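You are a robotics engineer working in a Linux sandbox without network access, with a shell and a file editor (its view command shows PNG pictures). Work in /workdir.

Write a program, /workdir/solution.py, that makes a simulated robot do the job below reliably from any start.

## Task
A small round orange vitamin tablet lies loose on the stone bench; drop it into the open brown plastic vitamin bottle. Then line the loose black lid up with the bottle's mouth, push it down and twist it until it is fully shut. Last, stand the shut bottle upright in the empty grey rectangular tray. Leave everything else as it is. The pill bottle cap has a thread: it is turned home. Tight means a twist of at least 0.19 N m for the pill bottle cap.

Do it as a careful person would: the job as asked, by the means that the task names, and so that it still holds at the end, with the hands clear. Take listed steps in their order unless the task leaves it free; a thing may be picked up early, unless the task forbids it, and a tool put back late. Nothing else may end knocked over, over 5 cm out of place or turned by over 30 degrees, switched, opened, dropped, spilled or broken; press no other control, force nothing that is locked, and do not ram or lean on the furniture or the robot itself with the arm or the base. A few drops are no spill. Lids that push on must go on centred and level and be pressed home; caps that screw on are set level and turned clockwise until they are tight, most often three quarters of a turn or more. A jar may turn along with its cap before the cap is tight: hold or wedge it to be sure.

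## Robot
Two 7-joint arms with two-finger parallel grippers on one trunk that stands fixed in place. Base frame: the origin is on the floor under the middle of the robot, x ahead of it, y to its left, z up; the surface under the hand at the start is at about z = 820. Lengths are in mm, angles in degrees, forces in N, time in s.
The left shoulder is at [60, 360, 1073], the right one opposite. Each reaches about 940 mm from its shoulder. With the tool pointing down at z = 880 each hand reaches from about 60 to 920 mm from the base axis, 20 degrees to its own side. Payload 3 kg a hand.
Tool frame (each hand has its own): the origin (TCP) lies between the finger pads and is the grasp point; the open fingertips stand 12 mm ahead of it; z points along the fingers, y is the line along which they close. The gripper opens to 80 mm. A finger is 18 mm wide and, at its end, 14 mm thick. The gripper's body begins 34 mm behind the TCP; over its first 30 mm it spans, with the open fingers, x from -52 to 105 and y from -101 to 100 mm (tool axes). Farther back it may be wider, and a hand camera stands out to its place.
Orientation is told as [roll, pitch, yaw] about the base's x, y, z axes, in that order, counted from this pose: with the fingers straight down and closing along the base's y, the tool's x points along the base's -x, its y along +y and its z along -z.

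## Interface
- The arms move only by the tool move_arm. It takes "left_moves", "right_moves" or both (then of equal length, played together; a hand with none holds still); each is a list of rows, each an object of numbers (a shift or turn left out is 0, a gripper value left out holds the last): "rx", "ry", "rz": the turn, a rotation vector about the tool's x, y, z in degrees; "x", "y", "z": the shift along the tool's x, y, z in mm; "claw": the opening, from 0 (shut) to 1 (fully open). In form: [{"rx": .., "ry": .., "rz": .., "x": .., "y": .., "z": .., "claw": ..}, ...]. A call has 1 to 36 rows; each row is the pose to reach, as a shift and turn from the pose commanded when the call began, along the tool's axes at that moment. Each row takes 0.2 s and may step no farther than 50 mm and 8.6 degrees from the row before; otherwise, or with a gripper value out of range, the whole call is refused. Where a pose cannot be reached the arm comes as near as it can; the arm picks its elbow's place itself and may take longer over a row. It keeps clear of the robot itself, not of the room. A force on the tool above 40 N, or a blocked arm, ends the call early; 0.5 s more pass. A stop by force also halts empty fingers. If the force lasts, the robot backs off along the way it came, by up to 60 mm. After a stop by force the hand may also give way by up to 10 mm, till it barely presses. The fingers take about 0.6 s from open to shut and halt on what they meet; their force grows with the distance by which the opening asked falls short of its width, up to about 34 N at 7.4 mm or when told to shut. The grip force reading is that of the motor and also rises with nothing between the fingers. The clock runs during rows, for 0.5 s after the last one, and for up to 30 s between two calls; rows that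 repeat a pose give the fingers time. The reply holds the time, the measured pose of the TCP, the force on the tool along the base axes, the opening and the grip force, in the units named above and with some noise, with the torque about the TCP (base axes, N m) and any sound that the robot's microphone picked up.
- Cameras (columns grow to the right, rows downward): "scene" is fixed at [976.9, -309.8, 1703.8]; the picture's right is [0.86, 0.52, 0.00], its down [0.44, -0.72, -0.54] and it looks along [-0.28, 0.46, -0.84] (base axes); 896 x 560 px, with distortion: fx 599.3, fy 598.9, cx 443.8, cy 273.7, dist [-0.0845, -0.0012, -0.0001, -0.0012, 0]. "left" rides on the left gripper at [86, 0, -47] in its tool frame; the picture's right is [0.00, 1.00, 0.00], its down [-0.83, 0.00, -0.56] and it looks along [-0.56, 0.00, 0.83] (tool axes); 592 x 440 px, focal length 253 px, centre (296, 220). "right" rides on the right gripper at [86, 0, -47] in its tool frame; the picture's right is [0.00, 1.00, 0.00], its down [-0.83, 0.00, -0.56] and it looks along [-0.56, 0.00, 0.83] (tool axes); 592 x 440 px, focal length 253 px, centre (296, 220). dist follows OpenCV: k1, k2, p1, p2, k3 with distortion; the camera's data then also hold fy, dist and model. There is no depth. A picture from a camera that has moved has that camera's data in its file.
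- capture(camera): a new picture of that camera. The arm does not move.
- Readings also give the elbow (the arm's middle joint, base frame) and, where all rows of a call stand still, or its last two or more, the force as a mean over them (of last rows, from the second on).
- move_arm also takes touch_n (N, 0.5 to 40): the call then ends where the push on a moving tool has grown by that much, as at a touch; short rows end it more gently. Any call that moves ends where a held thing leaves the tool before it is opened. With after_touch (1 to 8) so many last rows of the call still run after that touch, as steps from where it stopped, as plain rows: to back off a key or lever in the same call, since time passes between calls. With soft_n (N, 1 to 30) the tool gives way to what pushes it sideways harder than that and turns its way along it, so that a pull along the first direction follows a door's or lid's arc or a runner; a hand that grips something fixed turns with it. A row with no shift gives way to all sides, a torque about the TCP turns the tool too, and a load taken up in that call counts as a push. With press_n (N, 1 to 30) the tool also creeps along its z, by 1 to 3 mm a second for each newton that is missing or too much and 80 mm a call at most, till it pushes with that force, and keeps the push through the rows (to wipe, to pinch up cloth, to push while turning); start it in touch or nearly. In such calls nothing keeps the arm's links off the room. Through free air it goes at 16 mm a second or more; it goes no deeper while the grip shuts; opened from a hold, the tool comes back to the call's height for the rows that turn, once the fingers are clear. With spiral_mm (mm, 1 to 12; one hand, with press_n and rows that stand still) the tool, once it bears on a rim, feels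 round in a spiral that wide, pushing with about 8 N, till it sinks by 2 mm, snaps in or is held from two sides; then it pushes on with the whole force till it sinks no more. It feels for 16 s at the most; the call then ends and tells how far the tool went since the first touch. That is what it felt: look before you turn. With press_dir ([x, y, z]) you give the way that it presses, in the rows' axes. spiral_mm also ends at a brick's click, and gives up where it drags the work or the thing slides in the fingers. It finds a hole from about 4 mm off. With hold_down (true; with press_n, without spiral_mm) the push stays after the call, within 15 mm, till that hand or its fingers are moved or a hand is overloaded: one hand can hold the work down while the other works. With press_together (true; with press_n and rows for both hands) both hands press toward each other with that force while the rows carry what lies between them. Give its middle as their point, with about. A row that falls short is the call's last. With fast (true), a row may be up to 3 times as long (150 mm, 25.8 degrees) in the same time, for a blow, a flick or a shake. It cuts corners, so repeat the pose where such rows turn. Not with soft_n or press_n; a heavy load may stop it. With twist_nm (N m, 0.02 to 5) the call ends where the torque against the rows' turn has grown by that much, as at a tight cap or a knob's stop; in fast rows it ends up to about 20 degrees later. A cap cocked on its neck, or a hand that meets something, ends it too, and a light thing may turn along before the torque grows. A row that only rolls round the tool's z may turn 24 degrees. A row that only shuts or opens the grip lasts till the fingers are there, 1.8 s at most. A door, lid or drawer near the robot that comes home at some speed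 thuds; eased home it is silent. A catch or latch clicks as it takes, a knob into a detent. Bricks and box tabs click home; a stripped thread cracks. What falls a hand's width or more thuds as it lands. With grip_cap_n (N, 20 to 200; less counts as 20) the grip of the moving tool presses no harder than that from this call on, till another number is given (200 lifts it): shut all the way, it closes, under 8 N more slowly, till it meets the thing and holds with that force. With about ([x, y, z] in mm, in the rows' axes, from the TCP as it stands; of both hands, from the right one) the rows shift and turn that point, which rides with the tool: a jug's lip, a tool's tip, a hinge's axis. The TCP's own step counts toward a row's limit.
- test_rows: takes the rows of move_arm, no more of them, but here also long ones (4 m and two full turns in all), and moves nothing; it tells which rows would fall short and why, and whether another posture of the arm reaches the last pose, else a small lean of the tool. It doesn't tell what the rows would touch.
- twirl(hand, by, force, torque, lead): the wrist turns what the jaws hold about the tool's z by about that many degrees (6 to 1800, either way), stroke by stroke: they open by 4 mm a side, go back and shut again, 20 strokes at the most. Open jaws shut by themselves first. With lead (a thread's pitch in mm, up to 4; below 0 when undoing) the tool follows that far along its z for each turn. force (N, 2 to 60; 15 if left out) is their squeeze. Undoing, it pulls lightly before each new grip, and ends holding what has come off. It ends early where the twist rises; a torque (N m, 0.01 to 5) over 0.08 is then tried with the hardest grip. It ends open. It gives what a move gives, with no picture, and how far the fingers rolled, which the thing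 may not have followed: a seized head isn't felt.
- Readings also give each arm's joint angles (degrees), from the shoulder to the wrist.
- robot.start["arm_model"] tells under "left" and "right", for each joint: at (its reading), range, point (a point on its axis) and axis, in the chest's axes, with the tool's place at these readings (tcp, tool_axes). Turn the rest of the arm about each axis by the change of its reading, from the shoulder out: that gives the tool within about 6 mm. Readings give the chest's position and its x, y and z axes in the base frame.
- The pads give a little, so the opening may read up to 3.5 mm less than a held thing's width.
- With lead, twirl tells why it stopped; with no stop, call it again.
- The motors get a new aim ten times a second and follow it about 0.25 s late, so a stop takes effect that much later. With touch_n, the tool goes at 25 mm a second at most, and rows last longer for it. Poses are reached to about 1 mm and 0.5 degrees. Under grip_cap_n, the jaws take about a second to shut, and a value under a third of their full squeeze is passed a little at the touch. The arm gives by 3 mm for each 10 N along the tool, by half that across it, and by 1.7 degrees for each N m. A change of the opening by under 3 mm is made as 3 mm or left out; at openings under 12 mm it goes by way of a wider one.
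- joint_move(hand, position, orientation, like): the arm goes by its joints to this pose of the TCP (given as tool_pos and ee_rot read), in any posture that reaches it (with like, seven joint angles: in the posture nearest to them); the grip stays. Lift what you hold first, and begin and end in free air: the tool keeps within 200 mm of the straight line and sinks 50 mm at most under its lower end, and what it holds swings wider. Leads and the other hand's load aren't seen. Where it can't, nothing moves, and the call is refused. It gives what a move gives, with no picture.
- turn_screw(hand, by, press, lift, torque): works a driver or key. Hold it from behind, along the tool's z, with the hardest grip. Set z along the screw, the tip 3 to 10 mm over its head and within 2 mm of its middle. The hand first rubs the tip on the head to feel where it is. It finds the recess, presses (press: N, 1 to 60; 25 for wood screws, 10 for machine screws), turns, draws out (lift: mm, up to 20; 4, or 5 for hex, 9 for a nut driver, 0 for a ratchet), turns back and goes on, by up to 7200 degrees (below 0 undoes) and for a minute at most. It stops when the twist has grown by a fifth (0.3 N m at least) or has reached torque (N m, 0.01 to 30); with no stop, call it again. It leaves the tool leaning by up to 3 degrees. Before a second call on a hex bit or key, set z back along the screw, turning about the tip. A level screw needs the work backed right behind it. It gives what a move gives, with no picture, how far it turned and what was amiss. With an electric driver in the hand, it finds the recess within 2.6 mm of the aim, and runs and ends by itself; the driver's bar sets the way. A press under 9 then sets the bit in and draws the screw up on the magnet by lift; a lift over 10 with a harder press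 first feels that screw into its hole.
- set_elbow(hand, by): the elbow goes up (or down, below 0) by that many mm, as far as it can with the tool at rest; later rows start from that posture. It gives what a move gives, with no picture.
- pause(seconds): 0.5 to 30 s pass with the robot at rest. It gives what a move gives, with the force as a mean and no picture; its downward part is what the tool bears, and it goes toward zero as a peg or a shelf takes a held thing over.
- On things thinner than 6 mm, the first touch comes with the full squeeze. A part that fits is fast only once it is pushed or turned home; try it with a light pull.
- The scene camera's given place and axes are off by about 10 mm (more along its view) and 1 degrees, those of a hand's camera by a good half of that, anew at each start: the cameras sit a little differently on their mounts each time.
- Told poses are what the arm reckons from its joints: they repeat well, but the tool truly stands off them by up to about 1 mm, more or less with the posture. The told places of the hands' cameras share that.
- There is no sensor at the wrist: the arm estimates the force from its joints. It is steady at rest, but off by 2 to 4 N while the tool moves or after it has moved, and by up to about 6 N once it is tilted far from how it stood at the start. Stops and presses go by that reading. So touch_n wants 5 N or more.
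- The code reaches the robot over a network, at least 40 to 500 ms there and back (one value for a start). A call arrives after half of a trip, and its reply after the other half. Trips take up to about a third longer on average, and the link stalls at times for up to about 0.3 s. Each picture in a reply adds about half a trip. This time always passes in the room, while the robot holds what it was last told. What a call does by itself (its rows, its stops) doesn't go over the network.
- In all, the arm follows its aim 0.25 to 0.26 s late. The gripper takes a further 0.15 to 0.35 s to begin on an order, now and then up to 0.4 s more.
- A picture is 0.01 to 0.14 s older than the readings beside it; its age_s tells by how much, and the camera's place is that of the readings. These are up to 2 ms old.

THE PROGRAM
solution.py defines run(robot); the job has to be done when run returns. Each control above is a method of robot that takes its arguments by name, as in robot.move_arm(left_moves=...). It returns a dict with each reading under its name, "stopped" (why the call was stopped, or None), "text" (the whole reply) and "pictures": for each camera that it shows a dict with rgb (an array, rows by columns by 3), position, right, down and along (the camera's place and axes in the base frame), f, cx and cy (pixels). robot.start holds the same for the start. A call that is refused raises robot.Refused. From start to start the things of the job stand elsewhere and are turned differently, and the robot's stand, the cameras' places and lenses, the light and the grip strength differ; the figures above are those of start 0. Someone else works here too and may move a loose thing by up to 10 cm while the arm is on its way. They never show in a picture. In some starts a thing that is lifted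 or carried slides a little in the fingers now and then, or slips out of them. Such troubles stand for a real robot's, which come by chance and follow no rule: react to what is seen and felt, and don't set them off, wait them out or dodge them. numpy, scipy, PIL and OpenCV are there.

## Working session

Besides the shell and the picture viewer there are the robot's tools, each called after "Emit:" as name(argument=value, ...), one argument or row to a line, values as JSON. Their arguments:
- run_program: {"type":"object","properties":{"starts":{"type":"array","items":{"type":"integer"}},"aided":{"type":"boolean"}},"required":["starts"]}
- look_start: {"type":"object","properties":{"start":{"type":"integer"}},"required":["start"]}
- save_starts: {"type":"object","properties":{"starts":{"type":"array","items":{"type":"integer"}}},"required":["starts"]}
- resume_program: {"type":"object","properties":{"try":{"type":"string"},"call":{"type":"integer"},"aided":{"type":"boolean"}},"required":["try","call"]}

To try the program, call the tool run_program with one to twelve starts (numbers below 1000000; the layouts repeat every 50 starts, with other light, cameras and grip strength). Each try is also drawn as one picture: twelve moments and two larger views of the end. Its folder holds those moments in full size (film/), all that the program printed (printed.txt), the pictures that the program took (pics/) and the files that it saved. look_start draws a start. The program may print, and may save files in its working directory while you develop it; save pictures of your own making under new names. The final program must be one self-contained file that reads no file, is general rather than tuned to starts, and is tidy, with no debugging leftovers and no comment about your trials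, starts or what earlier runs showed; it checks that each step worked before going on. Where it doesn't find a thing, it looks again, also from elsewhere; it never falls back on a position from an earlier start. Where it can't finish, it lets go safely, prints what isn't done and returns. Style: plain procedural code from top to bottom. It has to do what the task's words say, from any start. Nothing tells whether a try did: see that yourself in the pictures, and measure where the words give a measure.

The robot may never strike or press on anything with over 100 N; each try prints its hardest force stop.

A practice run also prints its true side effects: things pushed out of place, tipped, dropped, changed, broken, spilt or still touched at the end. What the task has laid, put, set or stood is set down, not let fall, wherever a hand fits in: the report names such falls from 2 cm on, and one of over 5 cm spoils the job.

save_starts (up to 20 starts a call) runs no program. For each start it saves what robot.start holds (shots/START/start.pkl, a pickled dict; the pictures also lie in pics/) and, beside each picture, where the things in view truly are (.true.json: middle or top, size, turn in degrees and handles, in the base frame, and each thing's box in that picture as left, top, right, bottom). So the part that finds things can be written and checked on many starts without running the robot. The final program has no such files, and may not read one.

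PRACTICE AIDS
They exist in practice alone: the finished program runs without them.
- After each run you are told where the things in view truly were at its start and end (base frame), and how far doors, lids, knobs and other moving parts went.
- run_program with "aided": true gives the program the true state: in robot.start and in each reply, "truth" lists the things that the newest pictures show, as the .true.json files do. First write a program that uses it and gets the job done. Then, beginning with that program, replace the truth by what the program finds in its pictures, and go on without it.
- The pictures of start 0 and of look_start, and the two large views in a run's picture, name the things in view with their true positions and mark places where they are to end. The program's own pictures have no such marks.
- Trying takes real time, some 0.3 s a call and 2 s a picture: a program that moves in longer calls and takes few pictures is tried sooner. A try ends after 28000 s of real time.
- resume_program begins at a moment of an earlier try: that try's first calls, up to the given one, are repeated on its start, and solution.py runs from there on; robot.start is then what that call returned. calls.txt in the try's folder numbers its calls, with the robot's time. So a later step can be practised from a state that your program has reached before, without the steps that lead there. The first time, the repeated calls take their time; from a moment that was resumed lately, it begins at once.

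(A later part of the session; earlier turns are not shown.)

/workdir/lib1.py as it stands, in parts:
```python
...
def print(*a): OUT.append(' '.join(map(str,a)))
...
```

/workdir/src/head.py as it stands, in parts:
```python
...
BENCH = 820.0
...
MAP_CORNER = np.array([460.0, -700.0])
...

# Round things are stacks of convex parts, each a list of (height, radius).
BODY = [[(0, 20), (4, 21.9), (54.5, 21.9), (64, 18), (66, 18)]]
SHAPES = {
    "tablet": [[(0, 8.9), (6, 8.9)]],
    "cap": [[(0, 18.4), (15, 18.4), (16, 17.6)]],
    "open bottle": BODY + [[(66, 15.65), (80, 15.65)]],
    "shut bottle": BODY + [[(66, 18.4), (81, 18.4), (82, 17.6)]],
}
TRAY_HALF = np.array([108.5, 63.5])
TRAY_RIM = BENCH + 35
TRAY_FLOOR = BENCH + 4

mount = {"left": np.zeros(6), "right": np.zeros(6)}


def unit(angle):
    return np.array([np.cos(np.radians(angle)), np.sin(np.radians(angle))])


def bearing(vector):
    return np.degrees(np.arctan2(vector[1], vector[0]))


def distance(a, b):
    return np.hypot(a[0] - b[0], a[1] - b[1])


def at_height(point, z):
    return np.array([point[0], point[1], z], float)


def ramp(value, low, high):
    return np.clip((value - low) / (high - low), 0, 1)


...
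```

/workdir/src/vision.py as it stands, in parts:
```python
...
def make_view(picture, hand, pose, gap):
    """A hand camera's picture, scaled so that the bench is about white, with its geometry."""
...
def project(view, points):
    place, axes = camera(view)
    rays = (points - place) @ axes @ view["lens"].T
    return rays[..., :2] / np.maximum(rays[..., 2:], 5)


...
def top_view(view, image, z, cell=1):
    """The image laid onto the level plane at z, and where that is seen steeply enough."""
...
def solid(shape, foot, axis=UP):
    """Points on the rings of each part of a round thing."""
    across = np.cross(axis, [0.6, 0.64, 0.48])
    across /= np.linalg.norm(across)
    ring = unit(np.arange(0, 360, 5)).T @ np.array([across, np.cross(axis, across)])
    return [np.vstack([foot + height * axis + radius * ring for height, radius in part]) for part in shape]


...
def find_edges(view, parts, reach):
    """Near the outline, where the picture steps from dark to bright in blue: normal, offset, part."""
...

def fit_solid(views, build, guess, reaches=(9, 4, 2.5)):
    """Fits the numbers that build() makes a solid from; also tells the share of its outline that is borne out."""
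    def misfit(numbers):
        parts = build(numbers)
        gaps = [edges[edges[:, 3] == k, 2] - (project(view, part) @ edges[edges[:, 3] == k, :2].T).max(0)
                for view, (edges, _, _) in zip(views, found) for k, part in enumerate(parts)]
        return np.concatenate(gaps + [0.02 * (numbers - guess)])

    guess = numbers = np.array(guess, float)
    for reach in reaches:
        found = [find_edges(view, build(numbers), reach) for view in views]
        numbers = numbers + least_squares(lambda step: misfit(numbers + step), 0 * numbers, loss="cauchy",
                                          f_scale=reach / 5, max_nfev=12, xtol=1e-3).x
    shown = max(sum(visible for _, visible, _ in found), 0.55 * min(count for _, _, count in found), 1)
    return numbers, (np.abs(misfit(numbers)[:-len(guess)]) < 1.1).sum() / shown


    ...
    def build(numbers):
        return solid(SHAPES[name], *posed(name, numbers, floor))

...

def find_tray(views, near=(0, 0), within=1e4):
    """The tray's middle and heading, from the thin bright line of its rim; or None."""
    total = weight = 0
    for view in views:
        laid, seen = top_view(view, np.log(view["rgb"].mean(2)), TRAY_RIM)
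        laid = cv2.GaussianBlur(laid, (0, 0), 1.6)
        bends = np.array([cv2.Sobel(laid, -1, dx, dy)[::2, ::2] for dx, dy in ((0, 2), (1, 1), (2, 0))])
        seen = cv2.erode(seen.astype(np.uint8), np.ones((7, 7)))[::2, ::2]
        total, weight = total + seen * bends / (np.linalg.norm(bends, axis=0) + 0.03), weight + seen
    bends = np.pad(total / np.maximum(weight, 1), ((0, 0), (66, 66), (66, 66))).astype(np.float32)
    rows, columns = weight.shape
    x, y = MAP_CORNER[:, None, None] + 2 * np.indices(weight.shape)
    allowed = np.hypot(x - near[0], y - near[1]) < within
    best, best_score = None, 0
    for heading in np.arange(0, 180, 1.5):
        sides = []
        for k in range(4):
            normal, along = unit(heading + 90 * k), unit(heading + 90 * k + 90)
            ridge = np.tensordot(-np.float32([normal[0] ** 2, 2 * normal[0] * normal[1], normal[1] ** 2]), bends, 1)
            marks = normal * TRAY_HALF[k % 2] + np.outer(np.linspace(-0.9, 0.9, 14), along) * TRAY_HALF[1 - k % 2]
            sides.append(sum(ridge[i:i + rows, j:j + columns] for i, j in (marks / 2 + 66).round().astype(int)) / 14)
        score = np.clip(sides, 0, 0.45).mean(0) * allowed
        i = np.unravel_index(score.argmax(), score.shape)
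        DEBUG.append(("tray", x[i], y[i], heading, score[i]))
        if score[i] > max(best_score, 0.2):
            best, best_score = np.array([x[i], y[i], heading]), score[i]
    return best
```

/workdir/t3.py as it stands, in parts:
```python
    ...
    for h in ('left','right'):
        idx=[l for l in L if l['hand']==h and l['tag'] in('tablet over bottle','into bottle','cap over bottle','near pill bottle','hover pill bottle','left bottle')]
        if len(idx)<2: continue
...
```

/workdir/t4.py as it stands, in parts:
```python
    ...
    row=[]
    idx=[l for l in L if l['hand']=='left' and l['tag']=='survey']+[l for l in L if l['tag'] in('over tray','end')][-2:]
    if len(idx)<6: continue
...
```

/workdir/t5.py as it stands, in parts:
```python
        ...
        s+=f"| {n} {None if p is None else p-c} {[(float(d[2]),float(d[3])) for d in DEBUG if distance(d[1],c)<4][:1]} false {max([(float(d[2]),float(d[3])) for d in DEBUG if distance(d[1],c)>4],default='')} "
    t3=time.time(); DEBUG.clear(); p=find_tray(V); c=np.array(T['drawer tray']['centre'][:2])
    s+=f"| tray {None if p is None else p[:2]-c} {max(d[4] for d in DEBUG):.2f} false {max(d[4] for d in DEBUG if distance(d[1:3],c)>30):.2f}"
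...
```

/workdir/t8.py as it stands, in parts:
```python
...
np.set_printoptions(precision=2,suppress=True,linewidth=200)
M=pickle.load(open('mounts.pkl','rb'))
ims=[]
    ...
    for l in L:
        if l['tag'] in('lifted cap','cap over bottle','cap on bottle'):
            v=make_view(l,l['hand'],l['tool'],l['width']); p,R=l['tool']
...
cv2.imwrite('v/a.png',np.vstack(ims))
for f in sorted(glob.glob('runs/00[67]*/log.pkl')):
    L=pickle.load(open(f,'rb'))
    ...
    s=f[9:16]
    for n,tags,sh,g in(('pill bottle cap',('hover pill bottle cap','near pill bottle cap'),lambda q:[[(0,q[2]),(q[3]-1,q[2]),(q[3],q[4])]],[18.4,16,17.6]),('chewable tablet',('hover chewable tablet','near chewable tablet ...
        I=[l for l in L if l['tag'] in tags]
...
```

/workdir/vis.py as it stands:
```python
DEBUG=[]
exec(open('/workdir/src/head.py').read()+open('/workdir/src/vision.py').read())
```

View /workdir/v/a.png

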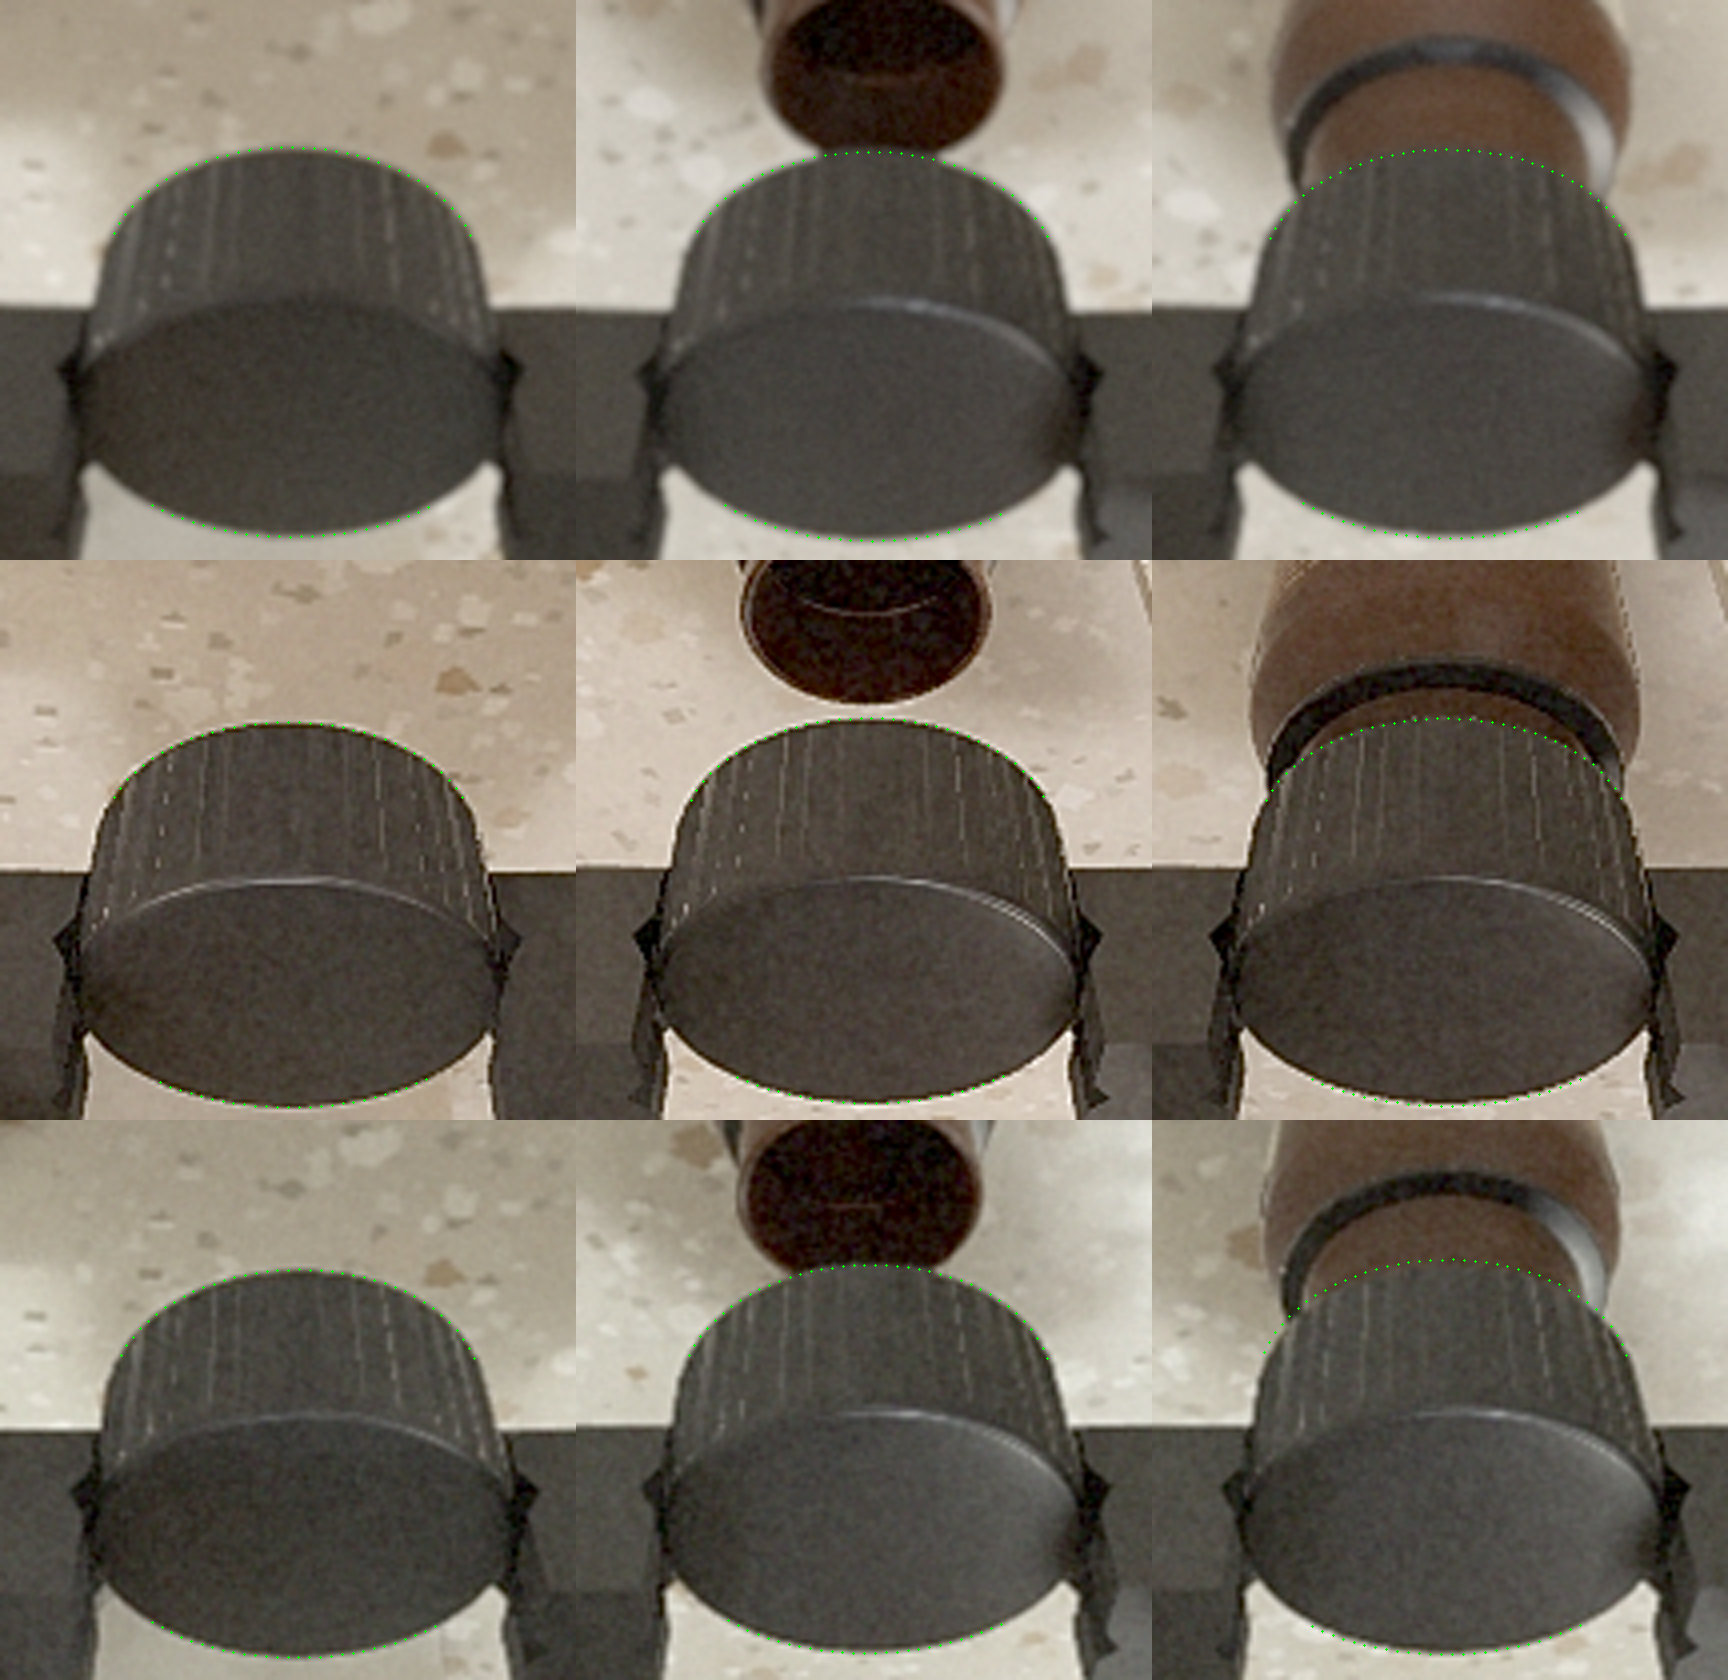

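```bash
cd /workdir && python3 - <<'E'
s=open('src/head.py').read()
a=s.index('# Round things'); b=s.index('def unit')
s=s[:a]+'''# Round things are stacks of convex parts, each a list of (height, radius).
BOTTLE_BODY = [(0, 20), (4, 21.9), (54.5, 21.9), (64, 18), (66, 18)]
SHAPES = {
    "tablet": [[(0, 8.3), (1, 9.05), (4.7, 9.05), (5.7, 8.3)]],
    "cap": [[(0, 18.6), (14.7, 18.6), (15.7, 18)]],
    "bottle": [BOTTLE_BODY, [(66, 15.65), (80, 15.65)]],
}
CAPPED_BOTTLE = [BOTTLE_BODY, [(66, 18), (68, 18.6), (82.7, 18.6), (83.7, 18)]]
MOUTH = BENCH + 80
TRAY_HALF = np.array([108.5, 63.5])
TRAY_RIM = BENCH + 35
TRAY_FLOOR = BENCH + 4

robot = None
readings = {}   # the robot's newest readings
wound = {}      # each hand's yaw, counted through whole turns
mount = {}      # each hand camera's mount error: shift and turn in its own axes
room = {}       # the bench's front edge and the free space over it
known = {}      # where the loose things of the job were last seen
held = {}       # for each hand that holds something: what, and where it was taken from
done = set()    # the steps that are finished


class Setback(Exception):
    """A step did not work; the hands let go and the bench is looked over again."""


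'''+s[b:]
open('src/head.py','w').write(s)
s=open('src/vision.py').read()
a=s.index('def fit_solid'); b=s.index('def find_tray')
s=s[:a]+'''def fit_solid(views, build, guess, reaches):
    """Fits the numbers that build() makes a solid from; also tells the share of its outline that is borne out."""
    def misfit(numbers):
        parts = build(numbers)
        gaps = [edges[edges[:, 3] == k, 2] - (project(view, part) @ edges[edges[:, 3] == k, :2].T).max(0)
                for view, (edges, _, _) in zip(views, found) for k, part in enumerate(parts)]
        return np.concatenate(gaps + [0.02 * (numbers - guess)])

    guess = numbers = np.array(guess, float)
    for reach in (*reaches, 0):
        parts = build(numbers)
        spans = [max(2.5, reach * view["lens"][0, 0] / np.linalg.norm(parts[0].mean(0) - view["place"]))
                 for view in views]
        found = [find_edges(view, parts, span) for view, span in zip(views, spans)]
        numbers = numbers + least_squares(lambda step: misfit(numbers + step), 0 * numbers, loss="cauchy",
                                          f_scale=np.mean(spans) / 5, max_nfev=12, xtol=1e-3).x
    shown = max(sum(visible for _, visible, _ in found), 0.55 * min(count for _, _, count in found), 1)
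    return numbers, (np.abs(misfit(numbers)[:-len(guess)]) < 1.1).sum() / shown


def likeness(view, colour):
    """For each pixel, how well it fits one of the colours orange, black, brown and dark."""
    red, green, blue = cv2.split(cv2.GaussianBlur(view["rgb"], (0, 0), 0.8))
    if colour == "orange":
        return ramp((red - blue) / (red + blue), 0.2, 0.36) * ramp(red, 0.28, 0.48) * ramp(green / red, 0.9, 0.8)
    warm = ramp((red - green) / (red + green), 0.06, 0.16)
    return ramp(green, 0.7, 0.45) * {"black": 1 - warm, "brown": warm, "dark": 1}[colour]


def disc(radius):
    cells = cv2.getStructuringElement(cv2.MORPH_ELLIPSE, (2 * radius + 1, 2 * radius + 1)).astype(np.float32)
    return cells / cells.sum()


def patches(views, colour, z, radius, near, within):
    """The likeliest places of a round patch of that colour at height z."""
    total = weight = 0
    for view in views:
        laid, seen = top_view(view, likeness(view, colour), z, 2)
        total, weight = total + laid * seen, weight + seen.astype(np.float32)
    inner, outer = (cv2.filter2D(total, -1, disc(r)) / (cv2.filter2D(weight, -1, disc(r)) + 0.1)
                    for r in (round(radius / 2), round(radius * 1.1)))
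    score = inner - outer
    x, y = MAP_CORNER[:, None, None] + 2 * np.indices(score.shape)
    score[(np.hypot(x - near[0], y - near[1]) > within) | (x < room["front"] - 25)] = 0
    i, j = np.nonzero((score > 0.12) & (score == cv2.dilate(score, np.ones((11, 11)))))
    return [np.array([x[i[k], j[k]], y[i[k], j[k]]]) for k in np.argsort(-score[i, j])[:8]]


def colour_share(views, colour, parts):
    """How much of the solid's picture has that colour."""
    values = []
    for view in views:
        inside = np.zeros_like(view["open"])
        for part in parts:
            cv2.fillConvexPoly(inside, cv2.convexHull(project(view, part).round().astype(np.int32)), 1)
        values.append(likeness(view, colour)[inside & view["open"] > 0])
    return np.concatenate(values + [[0]]).mean()


def showing(views, point):
    """The views that show a point from fairly near."""
    return [view for view in views if distance(view["place"], point) < 2.2 * (view["place"][2] - point[2])
            and map_coordinates(view["open"], project(view, point)[::-1, None], order=0)[0]]


def shape_of(name):
    return CAPPED_BOTTLE if name == "bottle" and "cap on" in done else SHAPES[name]


def radius_of(name):
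    return max(radius for part in shape_of(name) for _, radius in part)


def height_of(name):
    return shape_of(name)[-1][-1][0]


def outside_tray(points, tray):
    """How far points lie outside the tray's rim; below 0 inside it."""
    axes = np.array([unit(tray[2]), unit(tray[2] + 90)])
    return (np.abs((points[..., :2] - tray[:2]) @ axes.T) - TRAY_HALF).max(-1)


def floor_at(place):
    return TRAY_FLOOR if "tray" in known and outside_tray(place[:2], known["tray"]) < 0 else BENCH


def is_lying(place):
    """A place is (x, y) for a thing that stands, (x, y, heading from foot to top) for one on its side."""
    return len(place) == 3


def placed(name, place):
    if not is_lying(place):
        return solid(shape_of(name), at_height(place, floor_at(place)))
    axis = at_height(unit(place[2]), 0)
    middle = at_height(place, floor_at(place) + radius_of(name))
    return solid(shape_of(name), middle - axis * height_of(name) / 2, axis)


def find_round(name, views, near=(0, 0), within=1e4, lying=False):
    """The place of the tablet, the cap or the bottle; or None."""
    colour, least_colour, least_share = {"tablet": ("orange", 0.4, 0.65), "cap": ("black", 0.5, 0.65),
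                                         "bottle": ("brown", 0.08, 0.52)}[name]
    z = BENCH + (radius_of(name) if lying else height_of(name) - 2)
    reaches = (16, 12, 6, 3) if lying else (12, 6, 3) if name == "bottle" else (6, 3)
    best = None
    for place in patches(views, colour.replace("brown", "dark"), z, min(radius_of(name), 18), near, within):
        some = showing(views, at_height(place, z))
        guesses = [(*place, heading) for heading in range(0, 360, 45)] if lying else [place]
        for guess in guesses if some else []:
            if colour_share(some, colour, placed(name, np.array(guess))) < least_colour / 2:
                continue
            found, share = fit_solid(some, lambda numbers: placed(name, numbers), guess, reaches)
            DEBUG.append((name, found.round(1), round(share, 2), round(colour_share(some, colour, placed(name, found)), 2), len(some)))
            if share > least_share and colour_share(some, colour, placed(name, found)) > least_colour:
                best, least_share = found, share
    return best


'''+s[b:]
s=s.replace('max(best_score, 0.2)','max(best_score, 0.25)')
open('src/vision.py','w').write(s)
E
cat > t7.py <<'E'
import sys,glob,pickle,time
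from vis import *
np.set_printoptions(precision=1,suppress=True,linewidth=200)
M=pickle.load(open('mounts.pkl','rb'))
N={'tablet':'chewable tablet','cap':'pill bottle cap','bottle':'pill bottle','shut':'pill bottle'}
W={'tablet':('hover chewable tablet','near chewable tablet'),'cap':('hover pill bottle cap','near pill bottle cap'),'bottle':('hover pill bottle','near pill bottle','tablet over bottle','into bottle','cap over bottle'),'shut':('closed bottle','end')}
S={}
for f in sorted(glob.glob('runs/00[67]*/log.pkl')):
    L=pickle.load(open(f,'rb')); room['front']=565
    for h in('left','right'): mount[h]=M[f,h]
    t=L[-1]['truth']['drawer tray']; known['tray']=np.array([*t['centre'][:2],t['yaw']+90])
    T=[l for l in L if l['tag']=='survey'][-1]['truth']
    for n in N:
        done.clear()
        if n=='shut': done.add('cap on')
        for l in L:
            if l['tag'] in W[n] or (l['tag']=='survey' and n!='shut'):
                v=make_view(l,l['hand'],l['tool'],l['width']); c=np.array((T if l['tag']=='survey' else l['truth'])[N[n]]['centre']); DEBUG.clear()
                p=find_round(n.replace('shut','bottle'),[v])
                vis=bool(showing([v],c+[0,0,30*(n=='bottle')]))
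                e=S.setdefault((n,l['tag']),dict(err=[],share=[],col=[],miss=0,false=[],wrong=0))
                good=[d for d in DEBUG if distance(d[1],c)<4]
                if p is not None and distance(p,c)<4: e['err'].append(distance(p,c[:2])); d=max(good,key=lambda d:d[2]); e['share'].append(d[2]); e['col'].append(d[3])
                elif p is not None: e['wrong']+=1; print('wrong',f,n,l['tag'],p,c,max(DEBUG,key=lambda d:d[2]))
                elif vis: e['miss']+=1
                e['false']+=[d[2] for d in DEBUG if distance(d[1],c)>4]
    for l in L:
        if l['tag'] in('over tray','end'):
            v=make_view(l,l['hand'],l['tool'],l['width']); DEBUG.clear(); p=find_tray([v],known['tray'],150)
            print(f[9:16],l['tag'],None if p is None else p-known['tray'],round(max(d[4] for d in DEBUG),2),round(max([d[4] for d in DEBUG if distance(d[1:3],known['tray'])>20]),2))
for k,e in S.items(): print(k,len(e['err']),'err %.1f %.1f share %.2f %.2f col %.2f miss %d wrong %d false %.2f'%(np.median(e['err']),max(e['err']),min(e['share']),np.median(e['share']),min(e['col']),e['miss'],e['wrong'],max(e['false']+[0])))
E
python3 t7.py; tail -32 runs/009_start13/out.txt | cut -c1-170
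```

```text
start0/ over tray [-1.  -1.  -0.5] 0.38 0.27
start0/ end [ 1.  -1.  -0.5] 0.45 0.28
start2/ over tray [12.   2.  -0.5] 0.31 0.3
start2/ end [-2.   0.  -0.5] 0.44 0.34
start10 over tray [-1.   0.  -0.5] 0.44 0.27
start10 end [-1.   0.  -0.5] 0.45 0.29
start11 over tray [  12.     2.  -179.5] 0.27 0.26
start11 end [   0.     0.  -179.5] 0.42 0.26
start12 over tray [   1.   -1. -180.] 0.37 0.31
start12 end [  -1.   -1. -180.] 0.4 0.38
start13 over tray [   1.   -1. -181.] 0.38 0.28
start13 end [   1.    1. -181.] 0.45 0.36
start9/ over tray [ 14.  -10.    1.5] 0.33 0.27
start9/ end [0. 0. 0.] 0.44 0.36
('tablet', 'survey') 48 err 0.5 3.1 share 0.95 1.00 col 0.41 miss 5 wrong 0 false 0.58
('tablet', 'hover chewable tablet') 13 err 0.5 1.4 share 0.93 1.00 col 0.79 miss 0 wrong 0 false 0.28
('tablet', 'near chewable tablet') 13 err 0.5 1.5 share 0.97 1.00 col 0.84 miss 0 wrong 0 false 0.00
('cap', 'survey') 52 err 0.8 3.0 share 0.74 1.00 col 0.52 miss 3 wrong 0 false 0.64
('cap', 'hover pill bottle cap') 13 err 1.0 2.2 share 0.82 0.99 col 0.97 miss 0 wrong 0 false 0.31
('cap', 'near pill bottle cap') 13 err 1.1 1.9 share 0.89 0.96 col 0.97 miss 0 wrong 0 false 0.30
('bottle', 'survey') 38 err 0.9 2.4 share 0.60 0.82 col 0.37 miss 5 wrong 0 false 0.57
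('bottle', 'hover pill bottle') 4 err 0.5 0.8 share 0.67 0.72 col 0.54 miss 2 wrong 0 false 0.17
('bottle', 'near pill bottle') 6 err 0.7 1.5 share 0.70 0.76 col 0.55 miss 0 wrong 0 false 0.23
('bottle', 'tablet over bottle') 11 err 0.6 1.6 share 0.53 0.77 col 0.55 miss 2 wrong 0 false 0.33
('bottle', 'into bottle') 13 err 0.5 1.2 share 0.99 1.00 col 0.43 miss 0 wrong 0 false 0.00
('bottle', 'cap over bottle') 4 err 0.5 0.7 share 0.62 0.68 col 0.49 miss 9 wrong 0 false 0.31
('shut', 'closed bottle') 9 err 0.6 1.0 share 0.66 0.81 col 0.13 miss 0 wrong 0 false 0.14
('shut', 'end') 7 err 1.0 1.5 share 0.64 0.69 col 0.12 miss 0 wrong 0 false 0.14
 119.5  l [648.0, -109.3, 903.4] [-0.2, -60.1, -72.2] F [3.0, -2.1, -1.5] Tz 0.16 w 65.5 0.0 
 121.8 grip l [647.6, -109.4, 903.8] [-0.1, -60.1, -72.2] F [2.6, -2.5, -1.3] Tz 0.04 w 36.5 36.7 
base 0.04 -0.3
 124.1  l [647.2, -109.6, 904.4] [0.0, -60.0, -75.6] F [6.1, -1.5, -2.8] Tz 0.14 w 36.5 37.0 
      TR -0.48 [-2.6, -1.3, 2.9] 104.0 -112.0 216.0
 126.2  l [647.3, -110.0, 904.6] [0.2, -60.0, -79.9] F [6.1, 1.3, -2.4] Tz 0.21 w 36.5 36.7 
      TR -0.63 [-3.7, -2.1, 3.8] 104.0 -116.0 220.0
 128.3  l [647.1, -110.0, 904.7] [0.3, -60.0, -84.3] F [7.9, 0.2, -4.0] Tz 0.1 w 36.5 36.9 
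      TR -0.62 [-3.3, -4.0, 5.5] 104.0 -120.0 224.0
 130.4  l [647.5, -109.9, 905.2] [0.1, -59.9, -87.8] F [6.4, -0.3, -5.9] Tz 0.37 w 36.5 36.3 
      TR -0.78 [-3.9, -4.1, 5.6] 104.0 -124.0 228.0
 132.5  l [647.5, -110.0, 905.1] [-0.1, -59.9, -91.8] F [6.9, 2.3, -4.0] Tz 0.29 w 36.5 36.7 
      TR -0.7 [-2.6, -4.0, 5.5] 104.0 -128.0 232.0
 134.6  l [647.5, -109.7, 905.0] [0.0, -60.3, -95.7] F [7.9, 0.5, -5.0] Tz 0.31 w 36.5 36.8 
      TR -0.76 [-2.5, -2.7, 4.0] 104.0 -132.0 236.0
 136.7  l [647.6, -109.4, 905.1] [0.0, -60.0, -99.6] F [9.7, 0.0, -5.4] Tz 0.75 w 36.2 36.3 
      TR -1.35 [-5.9, -2.6, 3.7] 103.0 -133.0 236.0
 138.8  l [647.4, -109.8, 905.3] [0.2, -60.0, -103.9] F [11.4, 0.2, -5.6] Tz 0.56 w 36.2 35.8 
      TR -1.21 [-6.5, -2.7, 6.0] 103.0 -133.0 236.0
 140.9  l [647.5, -110.2, 904.3] [-0.6, -59.9, -107.3] F [9.0, 0.7, -5.6] Tz 1.03 w 36.0 36.0 
      TR -1.45 [-6.0, -2.1, 6.0] 102.0 -133.0 235.0
 143.0  l [646.9, -110.6, 905.3] [0.7, -60.0, -112.8] F [11.1, -1.9, -6.7] Tz 0.88 w 36.0 35.8 
      TR -1.35 [-7.5, -1.7, 6.6] 99.0 -137.0 236.0
 144.9  l [647.4, -110.3, 904.8] [-0.2, -60.1, -115.3] F [9.0, -2.5, -6.6] Tz 1.17 w 36.2 36.2 
      TR -1.63 [-6.2, 0.2, 4.6] 97.0 -139.0 236.0
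[-12.9, 74.1, 63.8, 78.7, 0.1, 52.2, -94.7]
 147.1 grip l [647.1, -110.0, 904.2] [-0.1, -60.1, -115.4] F [3.5, 0.1, -4.2] Tz 0.14 w 65.2 0.0 
 148.9  l [672.7, -57.4, 941.2] [-1.1, -60.1, -117.0] F [2.9, -1.7, -2.3] Tz -0.04 w 65.2 0.1 
 150.3 grip r [646.9, -110.6, 868.3] [-0.5, 74.8, -90.6] F [-0.1, -0.5, 0.3] Tz -0.36 w 80.0 0.0 
 151.4  r [647.3, -178.2, 885.0] [-0.4, 74.7, -90.6] F [0.6, -1.6, 1.4] Tz -0.29 w 80.0 0.0 
         h pill bottle cap [648.0, -112.0, 895.0] -137.0 0
235.0
```

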